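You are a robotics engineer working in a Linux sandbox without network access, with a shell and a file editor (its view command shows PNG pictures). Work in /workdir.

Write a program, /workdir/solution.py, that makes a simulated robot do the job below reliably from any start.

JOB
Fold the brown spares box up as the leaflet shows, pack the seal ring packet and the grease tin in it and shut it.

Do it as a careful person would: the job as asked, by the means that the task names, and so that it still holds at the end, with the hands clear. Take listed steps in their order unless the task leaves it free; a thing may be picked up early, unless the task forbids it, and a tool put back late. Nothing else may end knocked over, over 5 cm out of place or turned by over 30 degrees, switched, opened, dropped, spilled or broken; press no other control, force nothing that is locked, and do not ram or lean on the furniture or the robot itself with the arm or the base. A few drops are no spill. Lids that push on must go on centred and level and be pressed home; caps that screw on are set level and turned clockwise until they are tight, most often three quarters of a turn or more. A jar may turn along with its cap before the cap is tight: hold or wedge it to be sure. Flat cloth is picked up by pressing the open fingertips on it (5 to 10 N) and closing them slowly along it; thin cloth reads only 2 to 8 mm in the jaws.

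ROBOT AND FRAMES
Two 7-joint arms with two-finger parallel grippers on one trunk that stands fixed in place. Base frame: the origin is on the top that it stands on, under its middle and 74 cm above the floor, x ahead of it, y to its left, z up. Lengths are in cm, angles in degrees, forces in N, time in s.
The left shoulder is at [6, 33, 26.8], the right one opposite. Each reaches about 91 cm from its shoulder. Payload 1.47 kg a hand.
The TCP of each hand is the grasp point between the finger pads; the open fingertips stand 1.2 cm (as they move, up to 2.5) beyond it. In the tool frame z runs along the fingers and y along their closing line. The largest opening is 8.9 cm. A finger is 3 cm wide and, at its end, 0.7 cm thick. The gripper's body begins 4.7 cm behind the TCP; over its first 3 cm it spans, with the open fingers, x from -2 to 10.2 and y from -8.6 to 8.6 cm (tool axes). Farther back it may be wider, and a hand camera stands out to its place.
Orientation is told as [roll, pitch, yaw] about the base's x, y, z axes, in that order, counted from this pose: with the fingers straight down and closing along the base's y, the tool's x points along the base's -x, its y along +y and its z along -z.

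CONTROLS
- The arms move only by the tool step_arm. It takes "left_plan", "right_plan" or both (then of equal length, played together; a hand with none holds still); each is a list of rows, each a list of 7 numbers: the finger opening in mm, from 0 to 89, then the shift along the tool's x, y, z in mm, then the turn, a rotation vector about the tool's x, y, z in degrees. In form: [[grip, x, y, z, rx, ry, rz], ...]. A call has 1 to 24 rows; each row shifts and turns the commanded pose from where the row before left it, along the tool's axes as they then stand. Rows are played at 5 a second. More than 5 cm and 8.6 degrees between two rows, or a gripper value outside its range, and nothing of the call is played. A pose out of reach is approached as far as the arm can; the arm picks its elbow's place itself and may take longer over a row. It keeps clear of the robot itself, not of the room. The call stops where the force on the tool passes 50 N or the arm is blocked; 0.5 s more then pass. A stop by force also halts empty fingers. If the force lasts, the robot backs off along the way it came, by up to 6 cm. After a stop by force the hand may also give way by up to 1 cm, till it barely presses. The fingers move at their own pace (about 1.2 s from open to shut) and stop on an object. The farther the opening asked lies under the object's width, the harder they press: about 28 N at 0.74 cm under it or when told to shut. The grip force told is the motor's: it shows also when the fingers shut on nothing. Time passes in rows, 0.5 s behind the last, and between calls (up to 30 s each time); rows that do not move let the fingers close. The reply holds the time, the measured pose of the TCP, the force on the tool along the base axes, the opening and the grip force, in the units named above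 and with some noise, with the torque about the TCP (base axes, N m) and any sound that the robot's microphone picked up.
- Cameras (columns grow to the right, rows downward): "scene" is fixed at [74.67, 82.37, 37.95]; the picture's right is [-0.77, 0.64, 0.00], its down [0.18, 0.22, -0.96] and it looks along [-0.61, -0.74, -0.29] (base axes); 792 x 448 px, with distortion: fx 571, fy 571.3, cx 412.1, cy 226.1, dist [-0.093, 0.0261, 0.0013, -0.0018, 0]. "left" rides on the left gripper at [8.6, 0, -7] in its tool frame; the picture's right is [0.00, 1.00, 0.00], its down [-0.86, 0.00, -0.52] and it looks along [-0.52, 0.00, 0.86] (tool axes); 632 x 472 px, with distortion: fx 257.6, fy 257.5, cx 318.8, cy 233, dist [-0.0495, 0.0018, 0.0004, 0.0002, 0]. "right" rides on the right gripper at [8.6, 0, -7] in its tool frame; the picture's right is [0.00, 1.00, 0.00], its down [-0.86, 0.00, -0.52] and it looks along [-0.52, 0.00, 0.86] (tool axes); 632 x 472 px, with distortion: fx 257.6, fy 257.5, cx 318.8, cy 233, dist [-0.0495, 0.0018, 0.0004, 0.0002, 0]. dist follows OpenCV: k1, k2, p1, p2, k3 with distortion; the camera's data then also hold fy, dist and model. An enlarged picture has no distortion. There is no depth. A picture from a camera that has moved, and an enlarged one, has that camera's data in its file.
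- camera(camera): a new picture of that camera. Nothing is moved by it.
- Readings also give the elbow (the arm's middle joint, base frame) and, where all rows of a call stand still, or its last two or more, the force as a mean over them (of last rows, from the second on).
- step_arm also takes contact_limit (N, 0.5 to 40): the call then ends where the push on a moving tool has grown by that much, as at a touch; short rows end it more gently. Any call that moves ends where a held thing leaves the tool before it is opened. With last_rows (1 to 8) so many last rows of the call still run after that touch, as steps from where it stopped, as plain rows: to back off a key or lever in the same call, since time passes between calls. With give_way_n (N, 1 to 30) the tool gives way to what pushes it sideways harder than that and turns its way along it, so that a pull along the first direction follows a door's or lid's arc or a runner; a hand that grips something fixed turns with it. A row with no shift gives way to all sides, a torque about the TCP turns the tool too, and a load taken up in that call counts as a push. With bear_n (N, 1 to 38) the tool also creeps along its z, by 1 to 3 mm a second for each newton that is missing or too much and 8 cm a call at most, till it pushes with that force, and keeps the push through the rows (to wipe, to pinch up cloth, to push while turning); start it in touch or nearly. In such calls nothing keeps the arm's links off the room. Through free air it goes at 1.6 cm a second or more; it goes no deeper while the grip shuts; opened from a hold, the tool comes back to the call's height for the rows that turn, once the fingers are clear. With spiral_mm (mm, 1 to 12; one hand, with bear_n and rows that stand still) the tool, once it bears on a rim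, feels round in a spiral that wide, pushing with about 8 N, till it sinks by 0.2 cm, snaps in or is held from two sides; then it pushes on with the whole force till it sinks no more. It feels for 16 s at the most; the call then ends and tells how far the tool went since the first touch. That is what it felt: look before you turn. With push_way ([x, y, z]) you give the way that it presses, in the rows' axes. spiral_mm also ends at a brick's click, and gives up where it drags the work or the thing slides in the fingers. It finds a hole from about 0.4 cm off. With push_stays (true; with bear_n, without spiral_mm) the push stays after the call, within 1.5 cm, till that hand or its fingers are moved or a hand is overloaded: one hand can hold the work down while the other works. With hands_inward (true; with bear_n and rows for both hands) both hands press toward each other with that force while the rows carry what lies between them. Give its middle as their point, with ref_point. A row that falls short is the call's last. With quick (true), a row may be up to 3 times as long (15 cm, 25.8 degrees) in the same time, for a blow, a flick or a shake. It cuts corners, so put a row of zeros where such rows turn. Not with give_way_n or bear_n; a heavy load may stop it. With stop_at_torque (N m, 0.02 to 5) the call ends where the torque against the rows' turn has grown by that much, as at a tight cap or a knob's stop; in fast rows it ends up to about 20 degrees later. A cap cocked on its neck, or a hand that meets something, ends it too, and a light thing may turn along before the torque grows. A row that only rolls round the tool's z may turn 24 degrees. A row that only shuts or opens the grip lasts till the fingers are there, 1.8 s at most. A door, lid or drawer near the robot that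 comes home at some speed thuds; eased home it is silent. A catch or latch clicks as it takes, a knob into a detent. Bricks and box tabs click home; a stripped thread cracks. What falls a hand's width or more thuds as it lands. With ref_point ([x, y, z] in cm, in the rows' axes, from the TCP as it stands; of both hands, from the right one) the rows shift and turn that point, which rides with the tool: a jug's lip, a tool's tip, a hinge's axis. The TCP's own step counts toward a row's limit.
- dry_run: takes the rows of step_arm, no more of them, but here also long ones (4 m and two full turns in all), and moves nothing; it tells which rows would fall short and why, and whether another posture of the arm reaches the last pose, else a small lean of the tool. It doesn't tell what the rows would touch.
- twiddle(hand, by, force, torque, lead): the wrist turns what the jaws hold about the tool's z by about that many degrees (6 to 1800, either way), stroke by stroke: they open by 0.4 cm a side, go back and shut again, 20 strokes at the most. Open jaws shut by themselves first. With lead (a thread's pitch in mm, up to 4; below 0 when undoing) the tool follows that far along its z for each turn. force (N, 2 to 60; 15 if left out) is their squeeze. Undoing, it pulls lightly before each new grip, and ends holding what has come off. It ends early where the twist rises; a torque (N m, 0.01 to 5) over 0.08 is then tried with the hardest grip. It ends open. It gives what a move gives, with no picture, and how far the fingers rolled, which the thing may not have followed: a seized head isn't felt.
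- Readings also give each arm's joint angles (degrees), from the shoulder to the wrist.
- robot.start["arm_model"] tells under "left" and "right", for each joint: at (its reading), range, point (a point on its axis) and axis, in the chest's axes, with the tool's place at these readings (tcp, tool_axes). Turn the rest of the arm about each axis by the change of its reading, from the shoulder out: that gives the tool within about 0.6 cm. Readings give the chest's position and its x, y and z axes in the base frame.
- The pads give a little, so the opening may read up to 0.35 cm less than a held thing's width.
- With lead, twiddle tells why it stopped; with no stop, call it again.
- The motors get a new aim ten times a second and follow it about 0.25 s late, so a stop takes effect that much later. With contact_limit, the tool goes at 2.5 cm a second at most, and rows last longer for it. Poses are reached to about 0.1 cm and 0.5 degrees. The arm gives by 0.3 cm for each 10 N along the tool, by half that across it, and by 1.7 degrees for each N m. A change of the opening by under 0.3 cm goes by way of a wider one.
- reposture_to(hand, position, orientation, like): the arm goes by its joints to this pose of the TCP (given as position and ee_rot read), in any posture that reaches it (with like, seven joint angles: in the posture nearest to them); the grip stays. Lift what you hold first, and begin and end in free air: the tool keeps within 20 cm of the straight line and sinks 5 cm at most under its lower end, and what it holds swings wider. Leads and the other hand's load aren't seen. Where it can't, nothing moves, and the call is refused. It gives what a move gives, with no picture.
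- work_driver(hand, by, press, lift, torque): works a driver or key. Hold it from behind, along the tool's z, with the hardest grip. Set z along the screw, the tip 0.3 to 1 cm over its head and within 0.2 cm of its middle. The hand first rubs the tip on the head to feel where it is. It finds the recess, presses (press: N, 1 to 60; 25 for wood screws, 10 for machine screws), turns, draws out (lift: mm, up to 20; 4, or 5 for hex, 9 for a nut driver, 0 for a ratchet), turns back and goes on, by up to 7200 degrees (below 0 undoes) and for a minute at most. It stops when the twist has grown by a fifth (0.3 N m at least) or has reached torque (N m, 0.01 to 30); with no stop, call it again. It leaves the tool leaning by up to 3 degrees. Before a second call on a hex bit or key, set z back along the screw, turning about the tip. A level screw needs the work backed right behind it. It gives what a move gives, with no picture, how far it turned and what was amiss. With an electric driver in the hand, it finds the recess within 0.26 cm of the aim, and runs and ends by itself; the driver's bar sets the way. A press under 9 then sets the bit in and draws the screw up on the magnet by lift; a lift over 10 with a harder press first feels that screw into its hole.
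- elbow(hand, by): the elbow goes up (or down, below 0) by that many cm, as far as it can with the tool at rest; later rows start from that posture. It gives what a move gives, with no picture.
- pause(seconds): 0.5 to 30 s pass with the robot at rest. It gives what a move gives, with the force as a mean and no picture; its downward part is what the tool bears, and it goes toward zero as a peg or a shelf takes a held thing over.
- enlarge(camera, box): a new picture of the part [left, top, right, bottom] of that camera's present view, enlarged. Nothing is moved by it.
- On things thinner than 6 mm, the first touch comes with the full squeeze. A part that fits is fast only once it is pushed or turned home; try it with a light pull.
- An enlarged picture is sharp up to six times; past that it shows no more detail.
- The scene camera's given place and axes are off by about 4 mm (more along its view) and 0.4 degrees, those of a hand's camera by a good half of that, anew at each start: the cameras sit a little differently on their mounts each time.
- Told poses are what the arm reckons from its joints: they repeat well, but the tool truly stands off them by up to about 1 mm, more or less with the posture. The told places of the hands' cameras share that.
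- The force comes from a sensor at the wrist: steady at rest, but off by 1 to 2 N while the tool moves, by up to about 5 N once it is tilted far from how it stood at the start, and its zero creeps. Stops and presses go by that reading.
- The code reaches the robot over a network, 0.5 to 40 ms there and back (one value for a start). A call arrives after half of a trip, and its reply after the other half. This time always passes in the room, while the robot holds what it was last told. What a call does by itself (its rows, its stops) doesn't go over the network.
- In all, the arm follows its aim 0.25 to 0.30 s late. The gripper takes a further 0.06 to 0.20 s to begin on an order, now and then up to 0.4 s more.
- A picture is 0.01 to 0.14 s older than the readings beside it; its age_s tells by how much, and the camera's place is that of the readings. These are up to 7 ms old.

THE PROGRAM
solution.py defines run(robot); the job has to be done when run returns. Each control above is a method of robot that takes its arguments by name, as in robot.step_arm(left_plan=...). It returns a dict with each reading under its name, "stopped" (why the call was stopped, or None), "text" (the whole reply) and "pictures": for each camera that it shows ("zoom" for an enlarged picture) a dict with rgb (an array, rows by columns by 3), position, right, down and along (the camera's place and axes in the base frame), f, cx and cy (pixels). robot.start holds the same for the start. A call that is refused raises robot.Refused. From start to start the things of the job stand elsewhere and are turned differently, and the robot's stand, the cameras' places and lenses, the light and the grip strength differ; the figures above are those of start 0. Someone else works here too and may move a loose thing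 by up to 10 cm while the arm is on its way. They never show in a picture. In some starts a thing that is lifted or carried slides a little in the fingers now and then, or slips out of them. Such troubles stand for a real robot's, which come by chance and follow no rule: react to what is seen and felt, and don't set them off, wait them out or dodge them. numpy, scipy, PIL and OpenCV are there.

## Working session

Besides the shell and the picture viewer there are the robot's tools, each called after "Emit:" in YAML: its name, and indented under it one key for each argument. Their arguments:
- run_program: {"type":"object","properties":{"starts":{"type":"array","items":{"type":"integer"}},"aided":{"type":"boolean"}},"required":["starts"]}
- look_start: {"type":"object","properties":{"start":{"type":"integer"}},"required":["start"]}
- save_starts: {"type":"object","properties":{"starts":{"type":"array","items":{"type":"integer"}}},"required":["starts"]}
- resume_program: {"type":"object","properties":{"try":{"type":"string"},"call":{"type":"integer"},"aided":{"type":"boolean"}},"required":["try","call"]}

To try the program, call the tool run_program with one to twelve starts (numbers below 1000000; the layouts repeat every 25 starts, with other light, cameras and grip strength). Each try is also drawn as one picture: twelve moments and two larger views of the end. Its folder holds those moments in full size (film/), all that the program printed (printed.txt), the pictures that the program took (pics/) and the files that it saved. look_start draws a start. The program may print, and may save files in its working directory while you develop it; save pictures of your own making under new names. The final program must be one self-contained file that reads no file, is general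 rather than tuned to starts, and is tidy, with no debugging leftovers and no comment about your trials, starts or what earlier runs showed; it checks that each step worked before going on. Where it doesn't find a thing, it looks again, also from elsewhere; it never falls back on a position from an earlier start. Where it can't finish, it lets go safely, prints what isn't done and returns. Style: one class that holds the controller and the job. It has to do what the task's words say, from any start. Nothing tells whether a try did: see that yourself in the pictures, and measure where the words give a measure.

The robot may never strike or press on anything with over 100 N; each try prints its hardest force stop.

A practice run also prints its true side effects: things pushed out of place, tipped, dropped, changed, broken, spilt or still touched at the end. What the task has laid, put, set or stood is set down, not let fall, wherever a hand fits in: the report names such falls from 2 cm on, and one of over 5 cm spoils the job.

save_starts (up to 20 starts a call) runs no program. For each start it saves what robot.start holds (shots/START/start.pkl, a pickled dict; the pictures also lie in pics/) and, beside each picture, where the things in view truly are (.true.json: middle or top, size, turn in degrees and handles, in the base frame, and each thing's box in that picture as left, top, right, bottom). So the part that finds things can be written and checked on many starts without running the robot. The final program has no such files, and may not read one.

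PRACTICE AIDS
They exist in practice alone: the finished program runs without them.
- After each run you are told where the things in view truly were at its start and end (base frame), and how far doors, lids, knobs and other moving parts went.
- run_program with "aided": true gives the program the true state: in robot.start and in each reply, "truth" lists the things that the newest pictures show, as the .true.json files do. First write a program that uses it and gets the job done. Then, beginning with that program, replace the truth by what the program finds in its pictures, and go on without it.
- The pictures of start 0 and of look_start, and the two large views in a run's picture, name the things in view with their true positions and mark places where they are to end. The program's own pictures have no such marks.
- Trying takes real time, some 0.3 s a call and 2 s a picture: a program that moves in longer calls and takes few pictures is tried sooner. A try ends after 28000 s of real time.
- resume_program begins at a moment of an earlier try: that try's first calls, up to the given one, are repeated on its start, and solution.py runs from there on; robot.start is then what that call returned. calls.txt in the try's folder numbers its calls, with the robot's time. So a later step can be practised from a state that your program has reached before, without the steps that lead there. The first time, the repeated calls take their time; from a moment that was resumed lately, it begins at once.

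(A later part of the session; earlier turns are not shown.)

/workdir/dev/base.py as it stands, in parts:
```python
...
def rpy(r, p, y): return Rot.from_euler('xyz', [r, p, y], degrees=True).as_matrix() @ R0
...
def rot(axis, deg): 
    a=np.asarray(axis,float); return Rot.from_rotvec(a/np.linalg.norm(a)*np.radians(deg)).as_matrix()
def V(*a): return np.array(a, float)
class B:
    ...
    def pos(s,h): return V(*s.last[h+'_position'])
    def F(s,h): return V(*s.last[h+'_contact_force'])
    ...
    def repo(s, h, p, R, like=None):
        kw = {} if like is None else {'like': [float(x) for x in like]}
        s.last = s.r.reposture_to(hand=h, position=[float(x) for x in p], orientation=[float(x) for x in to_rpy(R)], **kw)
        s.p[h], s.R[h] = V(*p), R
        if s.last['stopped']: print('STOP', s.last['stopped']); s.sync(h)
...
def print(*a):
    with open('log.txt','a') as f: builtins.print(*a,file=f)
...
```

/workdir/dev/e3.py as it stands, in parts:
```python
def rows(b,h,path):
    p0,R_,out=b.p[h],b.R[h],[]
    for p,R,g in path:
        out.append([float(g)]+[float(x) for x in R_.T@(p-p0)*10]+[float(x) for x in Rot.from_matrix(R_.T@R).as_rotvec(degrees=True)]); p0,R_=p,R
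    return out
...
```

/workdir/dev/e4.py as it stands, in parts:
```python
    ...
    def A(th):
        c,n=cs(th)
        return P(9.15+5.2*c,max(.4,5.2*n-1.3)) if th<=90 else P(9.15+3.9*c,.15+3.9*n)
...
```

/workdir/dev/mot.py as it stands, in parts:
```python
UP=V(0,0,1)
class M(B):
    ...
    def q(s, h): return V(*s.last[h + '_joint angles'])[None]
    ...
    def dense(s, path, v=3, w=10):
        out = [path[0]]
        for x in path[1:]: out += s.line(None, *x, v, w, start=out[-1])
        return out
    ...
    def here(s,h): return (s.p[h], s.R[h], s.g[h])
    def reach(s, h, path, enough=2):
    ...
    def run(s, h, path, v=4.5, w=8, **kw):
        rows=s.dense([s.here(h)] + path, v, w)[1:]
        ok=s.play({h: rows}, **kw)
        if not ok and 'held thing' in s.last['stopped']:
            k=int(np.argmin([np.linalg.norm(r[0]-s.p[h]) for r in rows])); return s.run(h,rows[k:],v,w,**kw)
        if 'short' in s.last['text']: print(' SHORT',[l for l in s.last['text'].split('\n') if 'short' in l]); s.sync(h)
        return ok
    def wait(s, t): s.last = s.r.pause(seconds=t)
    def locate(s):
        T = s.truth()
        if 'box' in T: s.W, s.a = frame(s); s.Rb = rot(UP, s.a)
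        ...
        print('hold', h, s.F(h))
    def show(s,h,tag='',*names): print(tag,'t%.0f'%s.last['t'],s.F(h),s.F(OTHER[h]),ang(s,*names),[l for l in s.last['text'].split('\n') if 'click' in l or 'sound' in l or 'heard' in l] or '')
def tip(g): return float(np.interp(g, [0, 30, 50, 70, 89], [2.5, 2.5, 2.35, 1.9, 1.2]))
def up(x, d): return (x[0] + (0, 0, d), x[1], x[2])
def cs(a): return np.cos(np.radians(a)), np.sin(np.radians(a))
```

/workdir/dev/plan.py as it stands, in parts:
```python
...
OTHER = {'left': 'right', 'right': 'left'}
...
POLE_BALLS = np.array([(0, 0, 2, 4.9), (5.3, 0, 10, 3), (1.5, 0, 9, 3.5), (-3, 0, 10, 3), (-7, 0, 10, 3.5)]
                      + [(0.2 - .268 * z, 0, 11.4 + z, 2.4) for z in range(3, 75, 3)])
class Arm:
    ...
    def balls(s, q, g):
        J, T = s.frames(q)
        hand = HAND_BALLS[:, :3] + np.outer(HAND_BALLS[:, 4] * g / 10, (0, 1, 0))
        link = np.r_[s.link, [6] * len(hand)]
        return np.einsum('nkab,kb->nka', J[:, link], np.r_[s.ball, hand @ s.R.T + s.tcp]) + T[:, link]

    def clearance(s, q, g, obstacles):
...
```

Emit:
run_program:
  starts: [10]
  aided: true

```text
start 10: the program ran to its end; ended at 106 s after 50 calls; force stops 1, the hardest at 50 N; side effects: spares is still touched; picture: runs/015_start10/film.png
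truly, at the start (base frame, cm): brown spares box middle [23.7, 7.5, 0.2], turned 1.0 degrees; seal ring packet middle [24.5, -26.1, 0.9], turned 120.0 degrees; brown spares box inside top [23.7, 7.7, 0.3], turned 1.0 degrees; grease tin middle [11.6, -23.1, 0.9], turned -118.0 degrees; brown spares box right side middle [35.6, 7.7, 0.2], turned to 0.0 degrees (shut 90.0, open 0.0); brown spares box right front ear middle [35.7, -4.6, 0.2], turned to -0.0 degrees (shut 90.0, open 0.0); brown spares box right back ear middle [35.4, 19.9, 0.2], turned to 0.0 degrees (shut 90.0, open 0.0); brown spares box front wall middle [23.9, -4.8, 0.2], turned to -0.0 degrees (shut 90.0, open 0.0); brown spares box back wall middle [23.6, 19.9, 0.2], turned to -0.0 degrees (shut 90.0, open 0.0); brown spares box wall top middle [23.9, -7.8, 0.2], turned to -0.0 degrees (shut 90.0, open 0.0); brown spares box inner wall middle [24.0, -10.7, 0.2], turned to -0.0 degrees (shut 90.0, open 0.0); brown spares box right lid wing middle [34.2, 32.1, 0.2], turned to 0.0 degrees (shut 90.0, open 0.0); brown spares box lid middle [23.5, 31.7, 0.2], turned to 0.0 degrees (shut 90.0, open 0.0); brown spares box left side middle [11.9, 7.4, 0.2], turned to 0.0 degrees (shut 90.0, open 0.0); brown spares box left front ear middle [12.1, -4.9, 0.2], turned to -0.0 degrees (shut 90.0, open 0.0); brown spares box left back ear middle [11.8, 19.6, 0.2], turned to 0.0 degrees (shut 90.0, open 0.0)
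truly, at the end (base frame, cm): brown spares box middle [21.4, 3.6, 0.2], turned 14.0 degrees; seal ring packet middle [24.5, -26.1, 0.9], turned 120.0 degrees; brown spares box inside top [21.3, 3.8, 0.3], turned 14.0 degrees; grease tin middle [11.6, -23.1, 0.9], turned -118.0 degrees; brown spares box right side middle [31.0, 6.0, 2.7], turned to 72.5 degrees (shut 90.0, open 0.0); brown spares box right back ear middle [27.6, 17.8, 2.8], turned to 10.3 degrees (shut 90.0, open 0.0); brown spares box back wall middle [18.4, 15.6, 0.2], turned to 0.0 degrees (shut 90.0, open 0.0); brown spares box front wall middle [24.3, -8.3, 0.2], turned to 0.0 degrees (shut 90.0, open 0.0); brown spares box left side middle [9.9, 0.8, 0.6], turned to 10.6 degrees (shut 90.0, open 0.0); brown spares box right lid wing middle [25.9, 30.0, 0.2], turned to 0.1 degrees (shut 90.0, open 0.0); brown spares box right front ear middle [34.0, -5.9, 2.7], turned to 0.0 degrees (shut 90.0, open 0.0); brown spares box wall top middle [25.0, -11.2, 0.2], turned to 0.0 degrees (shut 90.0, open 0.0); brown spares box left back ear middle [7.0, 12.7, 0.7], turned to 0.9 degrees (shut 90.0, open 0.0); brown spares box lid middle [15.5, 27.1, 0.2], turned to -0.0 degrees (shut 90.0, open 0.0); brown spares box inner wall middle [25.8, -14.1, 0.2], turned to 0.0 degrees (shut 90.0, open 0.0); brown spares box left front ear middle [12.9, -11.1, 0.6], turned to 0.0 degrees (shut 90.0, open 0.0)
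truly, parts that move: brown spares box right side turns from 90 (shut) to 0 (open) degrees: 0 at the start, 0 to 125.4 on the way, 72.5 at the end; brown spares box right front ear turns from 90 (shut) to 0 (open) degrees: -0 at the start, -0 to -0 on the way, 0 at the end; brown spares box right back ear turns from 90 (shut) to 0 (open) degrees: 0 at the start, -0.4 to 26.9 on the way, 10.3 at the end; brown spares box front wall turns from 90 (shut) to 0 (open) degrees: -0 at the start, -0 to 0.1 on the way, 0 at the end; brown spares box back wall turns from 90 (shut) to 0 (open) degrees: -0 at the start, -0 to 0.2 on the way, 0 at the end; brown spares box wall top turns from 90 (shut) to 0 (open) degrees: -0 at the start, -0 to -0 on the way, 0 at the end; brown spares box inner wall turns from 90 (shut) to 0 (open) degrees: -0 at the start, -0 to -0 on the way, 0 at the end; brown spares box right lid wing turns from 90 (shut) to 0 (open) degrees: 0 at the start, 0 to 0.1 on the way, 0.1 at the end
```

```bash
cd /workdir; bash dev/l
```

```text
 reach right direct [1.89 3.   2.7  8.35 6.79 5.39] best [4.5  3.   2.7  8.67 8.89 5.61]
hold right [-6.  -5.7 35.7]
 reach left direct [   -1.54     9.       3.1      9.       0.   -1567.67] best [-1.54  9.    3.1   9.    4.81  6.  ]
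down t24 [-0.1  0.3  0.2] [-4.7 -4.7 35. ]  [23.8, 7.6, 0.2] 1.0 tilt 0 
push t26 [11.3  3.4 -0.9] [-4.7 -4.6 34.7] RS=3 [23.8, 7.6, 0.2] 1.0 tilt 0 
lift t28 [9.6 1.2 1.7] [-4.6 -4.7 34.8] RS=38 [23.8, 7.6, 0.2] 1.0 tilt 0 
rest t29 [-0.2  0.3  0.3] [-4.7 -4.5 34.7] RS=14 [23.8, 7.6, 0.2] 1.0 tilt 0 
over t37 [ 7.1  6.9 12.5] [-9.9 -6.7 36.2] RS=125 [23.8, 7.6, 0.1] 1.0 tilt 0 
done t40 [-0.1  0.2  0.1] [-8.1 -5.5 35.6] RS=123 [23.8, 7.6, 0.2] 1.0 tilt 0 
 reach left direct [-1.51  1.63  2.65  9.    0.61  5.03] best [-1.51  0.47  2.65  8.23  0.91  4.88]
down t45 [-0.4  1.5  4.5] [-7.7 -4.9 35.6] RS=122 [23.8, 7.6, 0.2] 1.0 tilt 0 
push t46 [-13.6   1.6   5. ] [-1.4 -2.5 32.4] RS=72 [24.1, 7.6, 0.2] 0.0 tilt 0 
lift t48 [-13.1   1.5   2.6] [ 0.6 -1.  30.8] LS=33 RS=72 [24.3, 7.6, 0.2] 0.0 tilt 0 
rest t49 [0.  0.1 0. ] [ 0.4 -0.9 30.8] LS=10 RS=72 [24.3, 7.6, 0.2] 0.0 tilt 0 
over t58 [-9.3 -0.4  5.5] [10.1  2.9 26.5] LS=11 RS=72 [24.5, 7.6, 0.2] -1.0 tilt 0 
done t61 [ 0.2 -0.2  0.1] [ 1.5 -0.2 29.2] LS=11 RS=72 [24.5, 7.6, 0.2] -1.0 tilt 0 
 reach left direct [   -0.1     -4.52     1.58     1.07     0.   -3797.4 ] best [  2.52  -4.68   5.31   5.05   0.   -41.98]
 SHORT ["left hand out of reach, approached as far as the arm can: row 6 (row 6: the arm would meet the robot's body; short by 1.8 cm and 0.0 degrees)"]
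 SHORT ["left hand out of reach, approached as far as the arm can: row 2 (row 2: the arm would meet the robot's body; short by 2.5 cm and 0.0 degrees)"]
 SHORT ["left hand out of reach, approached as far as the arm can: row 1 (row 1: the arm would meet the robot's body; short by 3.2 cm and 0.0 degrees)"]
ear t74 [0.1 0.4 0. ] [ 1.6  0.8 23.1] LS=11 RS=72 [24.5, 7.6, 0.2] -1.0 tilt 0 
ear t76 [-0.1  0.4 -0.1] [ 1.3  0.4 23.6] LS=11 RS=72 [24.5, 7.6, 0.2] -1.0 tilt 0 
ear t77 [-0.3  0.3 -0.1] [ 1.3  0.7 23.4] LS=11 RS=72 [24.5, 7.6, 0.2] -1.0 tilt 0 
ear t78 [-0.1  0.3  0. ] [ 1.6  0.7 23.3] LS=11 RS=72 [24.5, 7.6, 0.2] -1.0 tilt 0 
done t84 [0.3 0.4 0.1] [ 1.8  0.4 23.3] LS=11 RS=72 [24.5, 7.6, 0.2] -1.0 tilt 0 
 reach left direct [3.84 2.85 5.42 9.   2.   5.63] best [3.84 9.   5.42 9.   3.19 5.97]
STOP row 2 (left hand): the force on the tool passed its limit at 50 
ear t96 [0.  0.4 0.1] [-1.2 -1.6  4.4] LBE=1 LS=11 RS=58 [23.0, 6.1, 0.2] 12.0 tilt 0 
ear t97 [1.7 3.2 0.3] [-0.9 -1.5  4.3] LBE=1 LS=11 RBE=27 RS=83 [23.0, 6.1, 0.2] 12.0 tilt 0 
ear t98 [2.5 4.9 0.1] [-1.5 -2.8  5.6] LBE=1 LS=11 RBE=18 RS=86 [21.6, 3.9, 0.2] 13.0 tilt 0 
ear t100 [ 0.6 -0.1 -0.2] [-1.1 -1.5  4.5] LBE=1 LS=11 RBE=10 RS=83 [21.5, 3.5, 0.2] 13.0 tilt 0 
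done t106 [-0.1  0.6 -0.2] [-0.8 -0.4  4.7] LBE=1 LS=11 RBE=10 RS=72 [21.4, 3.6, 0.2] 14.0 tilt 0 
```

```bash
cd /workdir; python3 - <<'E'
s=open('dev/mot.py').read()
s=s.replace("def tip(g): return float(np.interp(g, [0, 30, 50, 70, 89], [2.5, 2.5, 2.35, 1.9, 1.2]))","def tip(g): return float(np.sqrt(30.25-(g/20-.8935)**2)-3.004)")
s=s.replace("""        rows=s.dense([s.here(h)] + path, v, w)[1:]
""","""        rows=s.dense([s.here(h)] + path, v, w)[1:]
        g=s.g[h]
        for k,r in enumerate(rows):
            if abs(r[2]-g)>3.1: g=r[2]
            rows[k]=(r[0],r[1],g)
""")
s=s.replace("s.F(h),s.F(OTHER[h]),","s.F(h),s.F(OTHER[h]) if abs(s.F(OTHER[h])).max()>2.5 else '','g%.0f/%.1f'%(s.g[h],10*s.last[h+'_opening']),")
open('dev/mot.py','w').write(s)
E
cat > dev/fold.py <<'E'
def fold(b,h,o,d,L,over,cam,lean=0,steps=()):
    """o hinge point, d outward direction (deg, box frame), cam=+-1 camera side"""
    c,n=cs(d); a=8.88-L-.35; A=b.Rb@rot(UP,d)
    def P(rho,w,sq=0,z=-.55):
        R=A@rot([0,-1,0],rho)@rpy(0,0,180+90*cam)
        return b.W(*o,z)+A@V(-a-.65,0,0)-R@V(0,-cam*(w/2+.65),tip(w*10)),R,np.clip(10*(w-sq),0,89)
    def W(rho,e): return a*cs(rho)[0]+np.sqrt(L*L-(e+a*cs(rho)[1])**2)
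    def O(th): return (a*cs(th)[1]+.3)/cs(th-35)[1]
    s1=[P(r,W(r,0),.8) for r in range(0,33,4)]
    s2=[P(r,W(r,.33*L),.6) for r in range(0,36,5)]
    b.reach(h,[P(-1,8.88,z=8),P(-1,8.88)]+s1)
    b.run(h,[P(-1,8.88,z=.6)]); b.run(h,[P(-1,8.88)],v=.3); b.show(h,'press')
    b.run(h,[P(-1,a+L,.8)]); b.show(h,'squeeze')
    b.run(h,s1); b.show(h,'lift')
    b.run(h,[P(r,8.88,z=-.1) for r in (32,24,16,8,0)]); b.show(h,'rest')
    b.run(h,s2[:1]); b.show(h,'squeeze'); b.run(h,s2[1:]); b.show(h,'lift')
    w0=W(35,.33*L)
    for th in list(steps)+[over]:
        b.run(h,[P(35,w,.4) for w in np.linspace(w0,O(th),max(2,int((w0-O(th))/.4)+1))[1:]]); b.show(h,'over%d'%th); w0=O(th)
    b.wait(5); b.show(h,'held')
    b.run(h,[P(35,w,0,z=0) for w in np.linspace(w0,7,5)[1:]]); b.run(h,[P(35,7,z=7),P(0,7,z=8)]); b.show(h,'done')
E
cat > dev/e5.py <<'E'
def run(robot):
    b=M(robot); b.locate(); F,K='right','left'
    fold(b,K,(9.15,4),0,5.21,160,1,steps=(100,120,133,146)); b.locate()
    fold(b,K,(-9.15,4),180,5.21,140,-1,steps=(100,120))
E
bash dev/mk dev/fold.py dev/e5.py
```

```text
(no output)
```

Emit:
run_program:
  starts: [10]
  aided: true

```text
start 10: the program ran to its end; ended at 76 s after 38 calls; force stops 0; side effects: none; picture: runs/016_start10/film.png
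truly, at the start (base frame, cm): brown spares box middle [23.7, 7.5, 0.2], turned 1.0 degrees; seal ring packet middle [24.5, -26.1, 0.9], turned 120.0 degrees; brown spares box inside top [23.7, 7.7, 0.3], turned 1.0 degrees; grease tin middle [11.6, -23.1, 0.9], turned -118.0 degrees; brown spares box right side middle [35.6, 7.7, 0.2], turned to 0.0 degrees (shut 90.0, open 0.0); brown spares box right front ear middle [35.7, -4.6, 0.2], turned to -0.0 degrees (shut 90.0, open 0.0); brown spares box right back ear middle [35.4, 19.9, 0.2], turned to 0.0 degrees (shut 90.0, open 0.0); brown spares box front wall middle [23.9, -4.8, 0.2], turned to -0.0 degrees (shut 90.0, open 0.0); brown spares box back wall middle [23.6, 19.9, 0.2], turned to -0.0 degrees (shut 90.0, open 0.0); brown spares box wall top middle [23.9, -7.8, 0.2], turned to -0.0 degrees (shut 90.0, open 0.0); brown spares box inner wall middle [24.0, -10.7, 0.2], turned to -0.0 degrees (shut 90.0, open 0.0); brown spares box right lid wing middle [34.2, 32.1, 0.2], turned to 0.0 degrees (shut 90.0, open 0.0); brown spares box lid middle [23.5, 31.7, 0.2], turned to 0.0 degrees (shut 90.0, open 0.0); brown spares box left side middle [11.9, 7.4, 0.2], turned to 0.0 degrees (shut 90.0, open 0.0); brown spares box left front ear middle [12.1, -4.9, 0.2], turned to -0.0 degrees (shut 90.0, open 0.0); brown spares box left back ear middle [11.8, 19.6, 0.2], turned to 0.0 degrees (shut 90.0, open 0.0)
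truly, at the end (base frame, cm): brown spares box middle [23.4, 7.8, 0.2], turned 1.0 degrees; seal ring packet middle [24.5, -26.1, 0.9], turned 120.0 degrees; brown spares box inside top [23.4, 8.0, 0.3], turned 1.0 degrees; grease tin middle [11.6, -23.1, 0.9], turned -118.0 degrees; brown spares box left side middle [11.6, 7.7, 0.4], turned to 4.2 degrees (shut 90.0, open 0.0); brown spares box left back ear middle [11.5, 19.9, 0.4], turned to 0.2 degrees (shut 90.0, open 0.0); brown spares box back wall middle [23.3, 20.1, 0.2], turned to -0.0 degrees (shut 90.0, open 0.0); brown spares box left front ear middle [11.7, -4.6, 0.4], turned to 0.3 degrees (shut 90.0, open 0.0); brown spares box front wall middle [23.5, -4.5, 0.2], turned to 0.0 degrees (shut 90.0, open 0.0); brown spares box left lid wing middle [12.4, 32.2, 0.2], turned to 0.1 degrees (shut 90.0, open 0.0); brown spares box wall top middle [23.5, -7.5, 0.2], turned to -0.0 degrees (shut 90.0, open 0.0); brown spares box lid middle [23.2, 31.9, 0.2], turned to 0.0 degrees (shut 90.0, open 0.0); brown spares box right side middle [35.2, 7.9, 0.5], turned to 8.5 degrees (shut 90.0, open 0.0); brown spares box right back ear middle [35.0, 20.1, 0.5], turned to 0.0 degrees (shut 90.0, open 0.0); brown spares box inner wall middle [23.5, -10.5, 0.2], turned to -0.0 degrees (shut 90.0, open 0.0); brown spares box right front ear middle [35.3, -4.4, 0.5], turned to -0.1 degrees (shut 90.0, open 0.0)
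truly, parts that move: brown spares box right side turns from 90 (shut) to 0 (open) degrees: 0 at the start, 0 to 8.7 on the way, 8.5 at the end; brown spares box right front ear turns from 90 (shut) to 0 (open) degrees: -0 at the start, -0.1 to -0 on the way, -0.1 at the end; brown spares box right back ear turns from 90 (shut) to 0 (open) degrees: 0 at the start, 0 to 0.1 on the way, 0 at the end; brown spares box front wall turns from 90 (shut) to 0 (open) degrees: -0 at the start, -0 to 0.2 on the way, 0 at the end; brown spares box back wall turns from 90 (shut) to 0 (open) degrees: -0 at the start, -0 to 0.1 on the way, -0 at the end; brown spares box wall top turns from 90 (shut) to 0 (open) degrees: -0 at the start, -0 to -0 on the way, -0 at the end; brown spares box inner wall turns from 90 (shut) to 0 (open) degrees: -0 at the start, -0 to -0 on the way, -0 at the end; brown spares box right lid wing turns from 90 (shut) to 0 (open) degrees: 0 at the start, 0 to 0 on the way, 0 at the end
```

```bash
cd /workdir; bash dev/l
```

```text
 reach left direct [    9.       9.       2.14     9.       0.   -1451.39] best [9.   8.21 2.14 9.   2.45 4.  ]
 posture off [-5.87  2.04  3.58  0.46  2.91 -1.59 -3.53]
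press t14 [-5.8  3.2 18.3]  g89/89.6  [23.9, 7.5, 0.2] 1.0 tilt 0 
squeeze t15 [ 0.9  3.7 21.1]  g77/82.4 RS=2 [23.9, 7.5, 0.2] 1.0 tilt 0 
lift t17 [ 0.  -0.6  2.7]  g69/70.0 RS=8 [22.4, 7.5, 0.2] 1.0 tilt 0 
rest t19 [-0.1 -0.2  3.6]  g89/90.0 RS=8 [22.5, 7.6, 0.2] 1.0 tilt 0 
squeeze t20 [-2.   1.3 11.4]  g76/79.2 RS=7 [23.1, 7.5, 0.2] 1.0 tilt 0 
lift t23 [-0.9  0.   3.5]  g59/59.2 RS=9 [22.0, 7.7, 0.2] 1.0 tilt 0 
over100 t25 [-0.4  0.   3.3]  g35/36.0 RS=9 [22.0, 7.7, 0.2] 1.0 tilt 0 
over120 t26 [ 0.9 -0.4  2.7]  g28/28.4 RS=9 [22.0, 7.7, 0.2] 1.0 tilt 0 
over133 t27 [-0.4  0.4 -0.2]  g24/26.4 RS=9 [21.9, 7.8, 0.2] 1.0 tilt 0 
over146 t28 [0.6 1.2 3.4]  g19/20.0 RS=9 [21.9, 7.7, 0.2] 1.0 tilt 0 
over160 t30 [0.4 1.  3.3]  g14/14.4 RS=9 [21.9, 7.7, 0.2] 1.0 tilt 0 
held t35 [0.3 0.8 3.2]  g14/14.4 RS=9 [21.9, 7.7, 0.2] 1.0 tilt 0 
done t39 [-0.1  0.   0.2]  g70/70.4 RS=9 [21.7, 7.7, 0.2] 0.0 tilt 0 
 reach left direct [   -0.65    -1.23     2.18    -2.8      0.   -1770.26] best [4.03 5.51 1.98 9.   3.44 5.67]
press t51 [ 1.5  4.8 27.3]  g89/89.6 RS=9 [21.7, 7.7, 0.2] 0.0 tilt 0 
squeeze t53 [-6.7  2.6 27.5]  g77/84.8 RS=9 [21.7, 7.7, 0.2] 1.0 tilt 0 
STOP row 7 (left hand): the held thing left the tool; the commanded p
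lift t56 [-0.3 -0.1  2.4]  g69/70.4 LS=2 RS=9 [21.6, 7.7, 0.2] 0.0 tilt 0 
rest t58 [0.3 0.  7.5]  g89/90.0 LS=2 RS=9 [21.9, 7.7, 0.2] 0.0 tilt 0 
squeeze t59 [-7.2  1.2 23.7]  g76/84.0 LS=2 RS=9 [21.7, 7.7, 0.2] 0.0 tilt 0 
STOP row 5 (left hand): the held thing left the tool; the commanded p
lift t62 [-0.5  0.1  2.5]  g59/59.6 LS=4 RS=8 [23.0, 7.8, 0.2] 0.0 tilt 0 
over100 t64 [-1.1 -0.9  2.4]  g35/36.0 LS=4 RS=8 [23.0, 7.8, 0.2] 0.0 tilt 0 
over120 t66 [-1.4 -0.3  2.4]  g28/28.8 LS=4 RS=8 [23.0, 7.8, 0.2] 0.0 tilt 0 
over140 t67 [-0.6  0.1  3.1]  g21/21.2 LS=4 RS=8 [23.1, 7.8, 0.2] 0.0 tilt 0 
held t72 [-0.8 -0.1  3. ]  g21/21.2 LS=4 RS=8 [23.1, 7.8, 0.2] 0.0 tilt 0 
done t76 [0.1 0.2 0.1]  g70/70.0 LS=4 RS=8 [23.4, 7.8, 0.2] 1.0 tilt 0 
```

```bash
cd /workdir; cut -c1-260 runs/016_start10/calls.txt | head -14; python3 dev/vis.py 2 700 $(ls runs/016*/film/* | sed -n '4p;5p;9p;10p')
```

```text
1 0.9 s step_arm
2 2.7 s step_arm
3 9.1 s reposture_to
4 11.0 s step_arm
5 12.2 s step_arm
6 13.6 s step_arm
7 14.9 s step_arm
8 17.3 s step_arm
9 19.2 s step_arm
10 20.5 s step_arm
11 22.9 s step_arm
12 24.7 s step_arm
13 26.0 s step_arm
14 27.4 s step_arm
```

View /tmp/a.png

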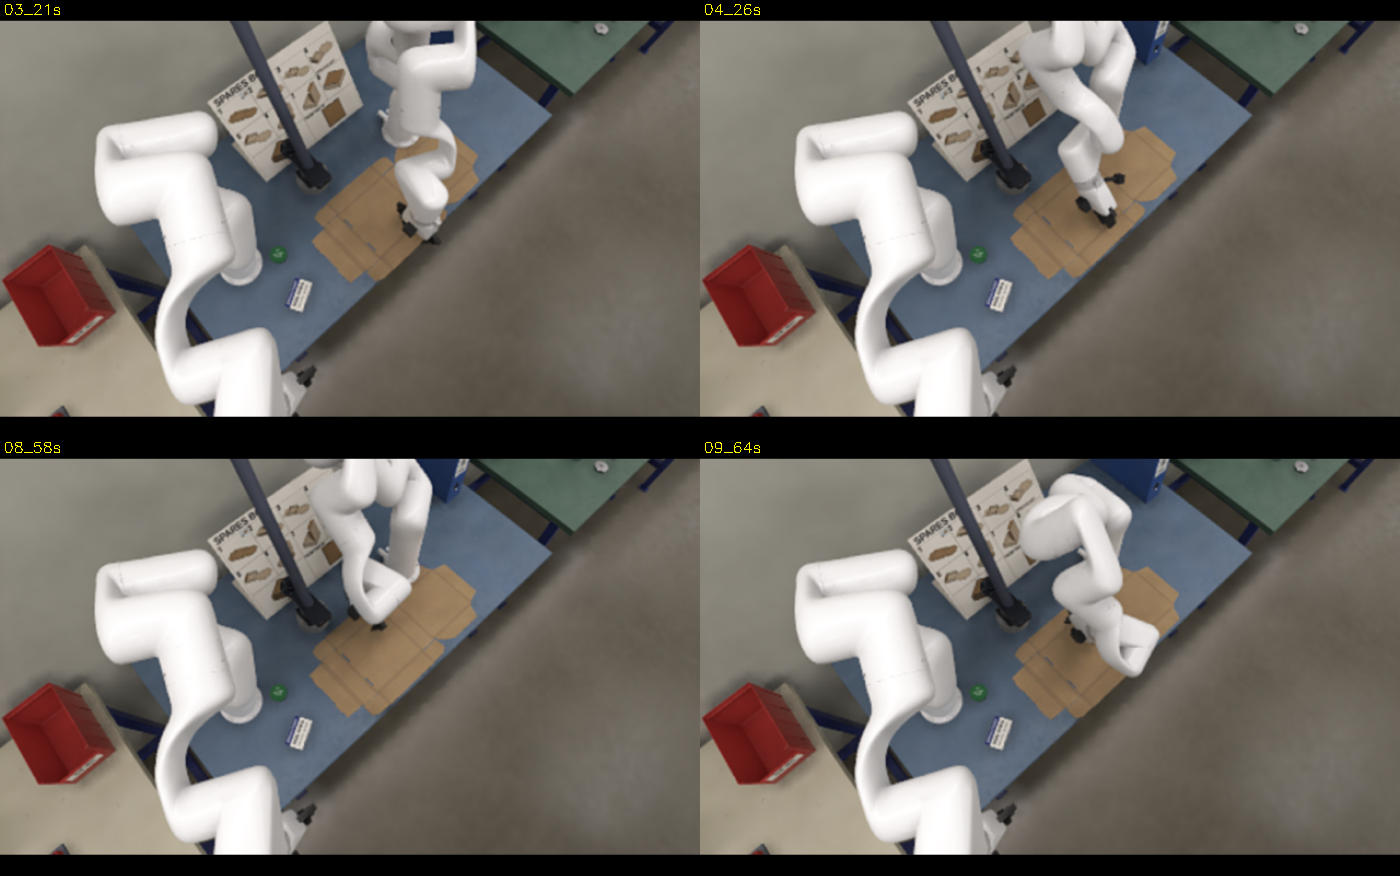

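```bash
cd /workdir; cat > dev/e6.py <<'E'
def run(robot):
    b=M(robot); b.locate(); h='left'; cam=1
    def P(rho,w,z):
        R=b.Rb@rot([0,-1,0],rho)@rpy(0,0,180+90*cam)
        return b.W(3,4,z)-R@V(0,-cam*(w/2),tip(w*10)),R,w*10
    for rho,w in ((3,8.88),(10,8.88),(20,8.88),(35,8.88),(35,7),(35,3),(20,3),(10,3),(10,7)):
        b.run(h,[P(rho,w,1.5)]); out=[]
        for z in (1.2,.3,-.2,-.7):
            b.run(h,[P(rho,w,z)],v=.4); L=b.last; wm=L[h+'_opening']; R=rpy(*L[h+'_ee_rot'])
            out.append((z,round((b.pos(h)+R@V(0,-wm/2,tip(wm*10)))[2],2),b.F(h)[2],wm))
        print(rho,w,np.array(out).ravel(),Rot.from_matrix(b.R[h].T@R).as_rotvec(degrees=True)); b.run(h,[P(rho,w,1.5)])
E
bash dev/mk dev/e6.py
```

```text
(no output)
```

Emit:
resume_program:
  try: "016_start10"
  call: 4
  aided: true

```text
start 10: the program ran to its end; ended at 62 s after 54 calls; force stops 0; side effects: none; picture: runs/017_start10/film.png
truly, at the start (base frame, cm): brown spares box middle [23.7, 7.5, 0.2], turned 1.0 degrees; seal ring packet middle [24.5, -26.1, 0.9], turned 120.0 degrees; brown spares box inside top [23.7, 7.7, 0.3], turned 1.0 degrees; grease tin middle [11.6, -23.1, 0.9], turned -118.0 degrees; brown spares box right side middle [35.6, 7.7, 0.2], turned to 0.0 degrees (shut 90.0, open 0.0); brown spares box right front ear middle [35.7, -4.6, 0.2], turned to -0.0 degrees (shut 90.0, open 0.0); brown spares box right back ear middle [35.4, 19.9, 0.2], turned to 0.0 degrees (shut 90.0, open 0.0); brown spares box front wall middle [23.9, -4.8, 0.2], turned to -0.0 degrees (shut 90.0, open 0.0); brown spares box back wall middle [23.6, 19.9, 0.2], turned to -0.0 degrees (shut 90.0, open 0.0); brown spares box wall top middle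 [23.9, -7.8, 0.2], turned to -0.0 degrees (shut 90.0, open 0.0); brown spares box inner wall middle [24.0, -10.7, 0.2], turned to -0.0 degrees (shut 90.0, open 0.0); brown spares box right lid wing middle [34.2, 32.1, 0.2], turned to 0.0 degrees (shut 90.0, open 0.0); brown spares box lid middle [23.5, 31.7, 0.2], turned to 0.0 degrees (shut 90.0, open 0.0); brown spares box left side middle [11.9, 7.4, 0.2], turned to 0.0 degrees (shut 90.0, open 0.0); brown spares box left front ear middle [12.1, -4.9, 0.2], turned to -0.0 degrees (shut 90.0, open 0.0); brown spares box left back ear middle [11.8, 19.6, 0.2], turned to 0.0 degrees (shut 90.0, open 0.0)
truly, at the end (base frame, cm): brown spares box middle [25.6, 7.4, 0.2], turned 1.0 degrees; seal ring packet middle [24.5, -26.1, 0.9], turned 120.0 degrees; brown spares box inside top [25.6, 7.6, 0.3], turned 1.0 degrees; grease tin middle [11.6, -23.1, 0.9], turned -118.0 degrees; brown spares box right side middle [37.4, 7.6, 0.2], turned to 0.1 degrees (shut 90.0, open 0.0); brown spares box back wall middle [25.4, 19.7, 0.2], turned to -0.0 degrees (shut 90.0, open 0.0); brown spares box right back ear middle [37.2, 19.8, 0.2], turned to 0.1 degrees (shut 90.0, open 0.0); brown spares box left side middle [13.8, 7.2, 0.2], turned to 0.1 degrees (shut 90.0, open 0.0); brown spares box front wall middle [25.8, -4.9, 0.2], turned to 0.0 degrees (shut 90.0, open 0.0); brown spares box left back ear middle [13.6, 19.5, 0.2], turned to 0.1 degrees (shut 90.0, open 0.0); brown spares box right front ear middle [37.6, -4.7, 0.2], turned to -0.0 degrees (shut 90.0, open 0.0); brown spares box wall top middle [25.8, -7.9, 0.2], turned to 0.0 degrees (shut 90.0, open 0.0); brown spares box lid middle [25.3, 31.5, 0.2],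 turned to 0.0 degrees (shut 90.0, open 0.0); brown spares box right lid wing middle [36.1, 32.0, 0.2], turned to 0.0 degrees (shut 90.0, open 0.0); brown spares box inner wall middle [25.9, -10.8, 0.2], turned to -0.0 degrees (shut 90.0, open 0.0); brown spares box left front ear middle [14.0, -5.0, 0.2], turned to -0.0 degrees (shut 90.0, open 0.0)
truly, parts that move: brown spares box right side turns from 90 (shut) to 0 (open) degrees: 0 at the start, 0 to 0.1 on the way, 0.1 at the end; brown spares box right front ear turns from 90 (shut) to 0 (open) degrees: -0 at the start, -0 to -0 on the way, -0 at the end; brown spares box right back ear turns from 90 (shut) to 0 (open) degrees: 0 at the start, 0 to 0.1 on the way, 0.1 at the end; brown spares box front wall turns from 90 (shut) to 0 (open) degrees: -0 at the start, -0 to -0 on the way, 0 at the end; brown spares box back wall turns from 90 (shut) to 0 (open) degrees: -0 at the start, -0 to -0 on the way, -0 at the end; brown spares box wall top turns from 90 (shut) to 0 (open) degrees: -0 at the start, -0 to -0 on the way, 0 at the end; brown spares box inner wall turns from 90 (shut) to 0 (open) degrees: -0 at the start, -0 to -0 on the way, -0 at the end; brown spares box right lid wing turns from 90 (shut) to 0 (open) degrees: 0 at the start, 0 to 0 on the way, 0 at the end
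```

```bash
cd /workdir; bash dev/l
```

```text
3 8.88 [ 1.2   1.25  0.2   8.88  0.3   0.35  1.1   8.88 -0.2   0.26  9.    8.96 -0.7   0.08 17.7   9.04] [ 1.1  -0.3  -0.01]
10 8.88 [ 1.2   1.21  0.2   8.88  0.3   0.4   1.8   8.88 -0.2   0.09  6.6   9.   -0.7  -0.19 13.    8.92] [ 0.9  -0.21  0.06]
20 8.88 [ 1.2   1.28  0.3   8.88  0.3   0.39  2.2   8.92 -0.2  -0.1   5.4   8.96 -0.7  -0.56  8.3   8.84] [ 0.6  -0.34 -0.23]
 SHORT ["left hand out of reach, approached as far as the arm can: row 1 (row 1: the arm would meet the robot's body; short by 0.5 cm and 6.0 degrees)"]
 SHORT ["left hand out of reach, approached as far as the arm can: row 1 (row 1: the arm would meet the robot's body; short by 0.3 cm and 5.0 degrees)"]
 SHORT ["left hand out of reach, approached as far as the arm can: row 1 (row 1: the arm would meet the robot's body; short by 0.3 cm and 5.0 degrees)"]
 SHORT ["left hand out of reach, approached as far as the arm can: row 1 (row 1: the arm would meet the robot's body; short by 0.3 cm and 3.0 degrees)"]
 SHORT ["left hand out of reach, approached as far as the arm can: row 1 (row 1: the arm would meet the robot's body; short by 0.3 cm and 3.0 degrees)"]
35 8.88 [ 1.2   1.52 -0.2   8.88  0.3   1.52 -0.3   8.88 -0.2   1.52  0.    8.88 -0.7   1.52  0.    8.88] [0. 0. 0.]
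 SHORT ["left hand out of reach, approached as far as the arm can: row 1 (row 1: the arm would meet the robot's body; short by 0.6 cm and 7.0 degrees)"]
 SHORT ["left hand out of reach, approached as far as the arm can: row 1 (row 1: the arm would meet the robot's body; short by 1.0 cm and 7.0 degrees)"]
 SHORT ["left hand out of reach, approached as far as the arm can: row 1 (row 1: the arm would meet the robot's body; short by 0.4 cm and 3.0 degrees)"]
 SHORT ["left hand out of reach, approached as far as the arm can: row 1 (row 1: the arm would meet the robot's body; short by 0.4 cm and 3.0 degrees)"]
 SHORT ["left hand out of reach, approached as far as the arm can: row 1 (row 1: the arm would meet the robot's body; short by 0.4 cm and 2.0 degrees)"]
 SHORT ["left hand out of reach, approached as far as the arm can: row 1 (row 1: the arm would meet the robot's body; short by 0.3 cm and 2.0 degrees)"]
35 7 [ 1.2   1.27 -0.1   7.    0.3   1.27 -0.1   7.   -0.2   1.27 -0.3   7.   -0.7   1.27  0.1   7.  ] [0. 0. 0.]
 SHORT ["left hand out of reach, approached as far as the arm can: row 1 (row 1: the arm would meet the robot's body; short by 1.0 cm and 7.0 degrees)"]
 SHORT ["left hand out of reach, approached as far as the arm can: row 1 (row 1: the arm would meet the robot's body; short by 2.0 cm and 7.0 degrees)"]
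 SHORT ["left hand out of reach, approached as far as the arm can: row 1 (row 1: the arm would meet the robot's body; short by 0.4 cm and 1.0 degrees)"]
 SHORT ["left hand out of reach, approached as far as the arm can: row 1 (row 1: the arm would meet the robot's body; short by 0.4 cm and 1.0 degrees)"]
 SHORT ["left hand out of reach, approached as far as the arm can: row 1 (row 1: the arm would meet the robot's body; short by 0.4 cm and 1.0 degrees)"]
 SHORT ["left hand out of reach, approached as far as the arm can: row 1 (row 1: the arm would meet the robot's body; short by 0.4 cm and 1.0 degrees)"]
35 3 [ 1.2   1.42 -0.1   3.    0.3   1.42 -0.3   3.   -0.2   1.42  0.    3.   -0.7   1.42  0.    3.  ] [0. 0. 0.]
 SHORT ["left hand out of reach, approached as far as the arm can: row 1 (row 1: the arm would meet the robot's body; short by 2.0 cm and 7.0 degrees)"]
20 3 [ 1.2   1.18 -0.3   3.    0.3   0.6   0.1   3.   -0.2   0.4   6.7   3.   -0.7   0.4   6.4   3.  ] [0.1  0.05 0.44]
10 3 [ 1.2   2.31 -0.1   3.    0.3   1.35 -0.2   3.   -0.2   0.9   0.    3.   -0.7   0.4   3.6   3.  ] [0.2  0.06 0.21]
10 7 [ 1.2   2.27 -0.1   7.    0.3   1.32 -0.3   7.   -0.2   0.79  0.1   7.   -0.7   0.41  1.6   7.  ] [ 0.2  -0.02  0.1 ]
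```

```bash
cd /workdir; cat > dev/e6.py <<'E'
import re
def rows(b,h,path):
    p0,R_,out=b.p[h],b.R[h],[]
    for p,R,g in path:
        out.append([float(g)]+[float(x) for x in R_.T@(p-p0)*10]+[float(x) for x in Rot.from_matrix(R_.T@R).as_rotvec(degrees=True)]); p0,R_=p,R
    return out
def run(robot):
    b=M(robot); b.locate(); h='left'; cam=1
    def P(rho,w,z):
        R=b.Rb@rot([0,-1,0],rho)@rpy(0,0,180+90*cam)
        return b.W(3,4,z)-R@V(0,-cam*(w/2),tip(w*10)),R,w*10
    for rho,w in ((20,8.88),(20,6),(20,3),(20,0)):
        b.run(h,[P(rho,w,1.5)]); out=[]
        for z in (1.2,.3,-.2,-.7):
            b.run(h,[P(rho,w,z)],v=.4); L=b.last; wm=L[h+'_opening']; R=rpy(*L[h+'_ee_rot'])
            out.append((z,round((b.pos(h)+R@V(0,-wm/2,tip(wm*10)))[2],2),b.F(h)[2],wm))
            if z in (1.2,-.7) and w in (8.88,3): robot.camera(camera=h)
        print(rho,w,np.array(out).ravel(),b.F(h)); b.run(h,[P(rho,w,1.5)])
    b.run(h,[P(35,7,1.5)]); print(b.q(h)); print(b.arm[h].clearance(b.q(h),70,POLE_BALLS).T); print(b.arm[h].balls(b.q(h),70)[0][[6,8,13,15,17,20,22,23,24,26]])
    b.run(h,[P(0,7,20)])
    R=rpy(0,90,0); b.repo('right',(40,-50,30),rpy(0,0,180)); b.repo(h,(25,0,27),R); b.run(h,[(b.p[h],R,0)])
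    for y,z in ((0,10),(0,18),(0,27),(0,40),(0,55),(8,10),(8,27),(8,45),(15,27),(15,10),(-15,27),(-15,45)):
        r=robot.dry_run(left_plan=rows(b,h,[(V(22-k*1.25,y,z),R,0) for k in range(24)]))
        m=re.search(r'\(row (\d+): ([^;]*)',r['text']); print(y,z,m and (22-1.25*(int(m[1])-1),m[2]))
E
bash dev/mk dev/e6.py
```

```text
(no output)
```

Emit:
resume_program:
  try: "016_start10"
  call: 4
  aided: true

```text
start 10: the program ran to its end; ended at 51 s after 45 calls; force stops 0; side effects: none; picture: runs/018_start10/film.png
truly, at the start (base frame, cm): brown spares box middle [23.7, 7.5, 0.2], turned 1.0 degrees; seal ring packet middle [24.5, -26.1, 0.9], turned 120.0 degrees; brown spares box inside top [23.7, 7.7, 0.3], turned 1.0 degrees; grease tin middle [11.6, -23.1, 0.9], turned -118.0 degrees; brown spares box right side middle [35.6, 7.7, 0.2], turned to 0.0 degrees (shut 90.0, open 0.0); brown spares box right front ear middle [35.7, -4.6, 0.2], turned to -0.0 degrees (shut 90.0, open 0.0); brown spares box right back ear middle [35.4, 19.9, 0.2], turned to 0.0 degrees (shut 90.0, open 0.0); brown spares box front wall middle [23.9, -4.8, 0.2], turned to -0.0 degrees (shut 90.0, open 0.0); brown spares box back wall middle [23.6, 19.9, 0.2], turned to -0.0 degrees (shut 90.0, open 0.0); brown spares box wall top middle [23.9, -7.8, 0.2], turned to -0.0 degrees (shut 90.0, open 0.0); brown spares box inner wall middle [24.0, -10.7, 0.2], turned to -0.0 degrees (shut 90.0, open 0.0); brown spares box right lid wing middle [34.2, 32.1, 0.2], turned to 0.0 degrees (shut 90.0, open 0.0); brown spares box lid middle [23.5, 31.7, 0.2], turned to 0.0 degrees (shut 90.0, open 0.0); brown spares box left side middle [11.9, 7.4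, 0.2], turned to 0.0 degrees (shut 90.0, open 0.0); brown spares box left front ear middle [12.1, -4.9, 0.2], turned to -0.0 degrees (shut 90.0, open 0.0); brown spares box left back ear middle [11.8, 19.6, 0.2], turned to 0.0 degrees (shut 90.0, open 0.0)
truly, at the end (base frame, cm): brown spares box middle [25.4, 7.4, 0.2], turned 1.0 degrees; seal ring packet middle [24.5, -26.1, 0.9], turned 120.0 degrees; brown spares box inside top [25.4, 7.5, 0.3], turned 1.0 degrees; grease tin middle [11.6, -23.1, 0.9], turned -118.0 degrees; brown spares box front wall middle [25.6, -5.0, 0.2], turned to 0.0 degrees (shut 90.0, open 0.0); brown spares box wall top middle [25.7, -8.0, 0.2], turned to -0.0 degrees (shut 90.0, open 0.0); brown spares box inner wall middle [25.7, -10.9, 0.2], turned to -0.0 degrees (shut 90.0, open 0.0); brown spares box left front ear middle [13.8, -5.1, 0.2], turned to -0.0 degrees (shut 90.0, open 0.0); brown spares box right front ear middle [37.4, -4.7, 0.2], turned to -0.0 degrees (shut 90.0, open 0.0); brown spares box left side middle [13.6, 7.1, 0.2], turned to 0.0 degrees (shut 90.0, open 0.0); brown spares box right side middle [37.2, 7.6, 0.2], turned to 0.1 degrees (shut 90.0, open 0.0); brown spares box back wall middle [25.2, 19.7, 0.2], turned to -0.0 degrees (shut 90.0, open 0.0); brown spares box left back ear middle [13.4, 19.4, 0.2], turned to 0.0 degrees (shut 90.0, open 0.0); brown spares box right back ear middle [37.0, 19.8, 0.2], turned to 0.0 degrees (shut 90.0, open 0.0); brown spares box lid middle [24.9, 31.5, 0.2], turned to 0.0 degrees (shut 90.0, open 0.0); brown spares box left lid wing middle [14.1, 31.6, 0.2], turned to 0.0 degrees (shut 90.0, open 0.0)
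truly, parts that move: brown spares box right side turns from 90 (shut) to 0 (open) degrees: 0 at the start, 0 to 0.1 on the way, 0.1 at the end; brown spares box right front ear turns from 90 (shut) to 0 (open) degrees: -0 at the start, -0 to -0 on the way, -0 at the end; brown spares box right back ear turns from 90 (shut) to 0 (open) degrees: 0 at the start, 0 to 0 on the way, 0 at the end; brown spares box front wall turns from 90 (shut) to 0 (open) degrees: -0 at the start, -0 to -0 on the way, 0 at the end; brown spares box back wall turns from 90 (shut) to 0 (open) degrees: -0 at the start, -0 to -0 on the way, -0 at the end; brown spares box wall top turns from 90 (shut) to 0 (open) degrees: -0 at the start, -0 to -0 on the way, -0 at the end; brown spares box inner wall turns from 90 (shut) to 0 (open) degrees: -0 at the start, -0 to -0 on the way, -0 at the end; brown spares box right lid wing turns from 90 (shut) to 0 (open) degrees: 0 at the start, 0 to 0 on the way, 0 at the end
solution.py:232: UserWarning: Gimbal lock detected. Setting third angle to zero since it is not possible to uniquely determine all angles.
  R=rpy(0,90,0); b.repo('right',(40,-50,30),rpy(0,0,180)); b.repo(h,(25,0,27),R); b.run(h,[(b.p[h],R,0)])
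```

```bash
cd /workdir; bash dev/l; python3 dev/vis.py 4 400 $(ls runs/018*/pics/*left.png | tail -4)
```

```text
20 8.88 [ 1.2   1.21  0.    8.88  0.3   0.4   3.4   8.92 -0.2  -0.04  5.2   8.96 -0.7  -0.54  8.1   8.84] [-3.7 -0.5  8.1]
20 6 [ 1.2   1.27  0.2   6.    0.3   0.36  5.1   6.04 -0.2  -0.12  3.4   6.12 -0.7  -0.12  3.5   6.08] [-1.1  0.   3.5]
20 3 [ 1.2   1.69 -0.1   3.    0.3   0.87  0.2   3.   -0.2   0.61  0.2   3.   -0.7   0.61  0.3   3.  ] [0.  0.2 0.3]
20 0 [ 1.2   2.51  0.1   0.    0.3   1.61  0.    0.   -0.2   1.25 -0.1   0.   -0.7   1.25 -0.1   0.  ] [ 0.   0.1 -0.1]
 SHORT ["left hand out of reach, approached as far as the arm can: row 1 (row 1: the arm would meet the robot's body; short by 0.7 cm and 4.0 degrees)"]
[[ 16.7 -23.5  41.3 174.2 -23.   11.7 170.1]]
[[12.61  1.59  5.82 19.27  1.63]]
[[ 2.99 22.95 26.8 ]
 [-1.53 24.82 37.98]
 [-2.67 31.99 55.15]
 [ 4.41 36.92 57.71]
 [11.19 28.56 52.67]
 [ 7.42 22.54 44.26]
 [17.52 21.46 36.92]
 [20.68 19.99 30.39]
 [13.48 18.53 27.23]
 [16.   11.43 29.86]]
0 10 (4.5, "the arm would meet the robot's body")
0 18 (2.0, "the arm would meet the robot's body")
0 27 (-0.5, "the arm would meet the robot's body")
0 40 (-4.25, "the arm would meet the robot's body")
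0 55 None
8 10 (-5.5, "the arm would meet the robot's body")
8 27 None
8 45 None
15 27 None
15 10 None
-15 27 None
-15 45 None
```

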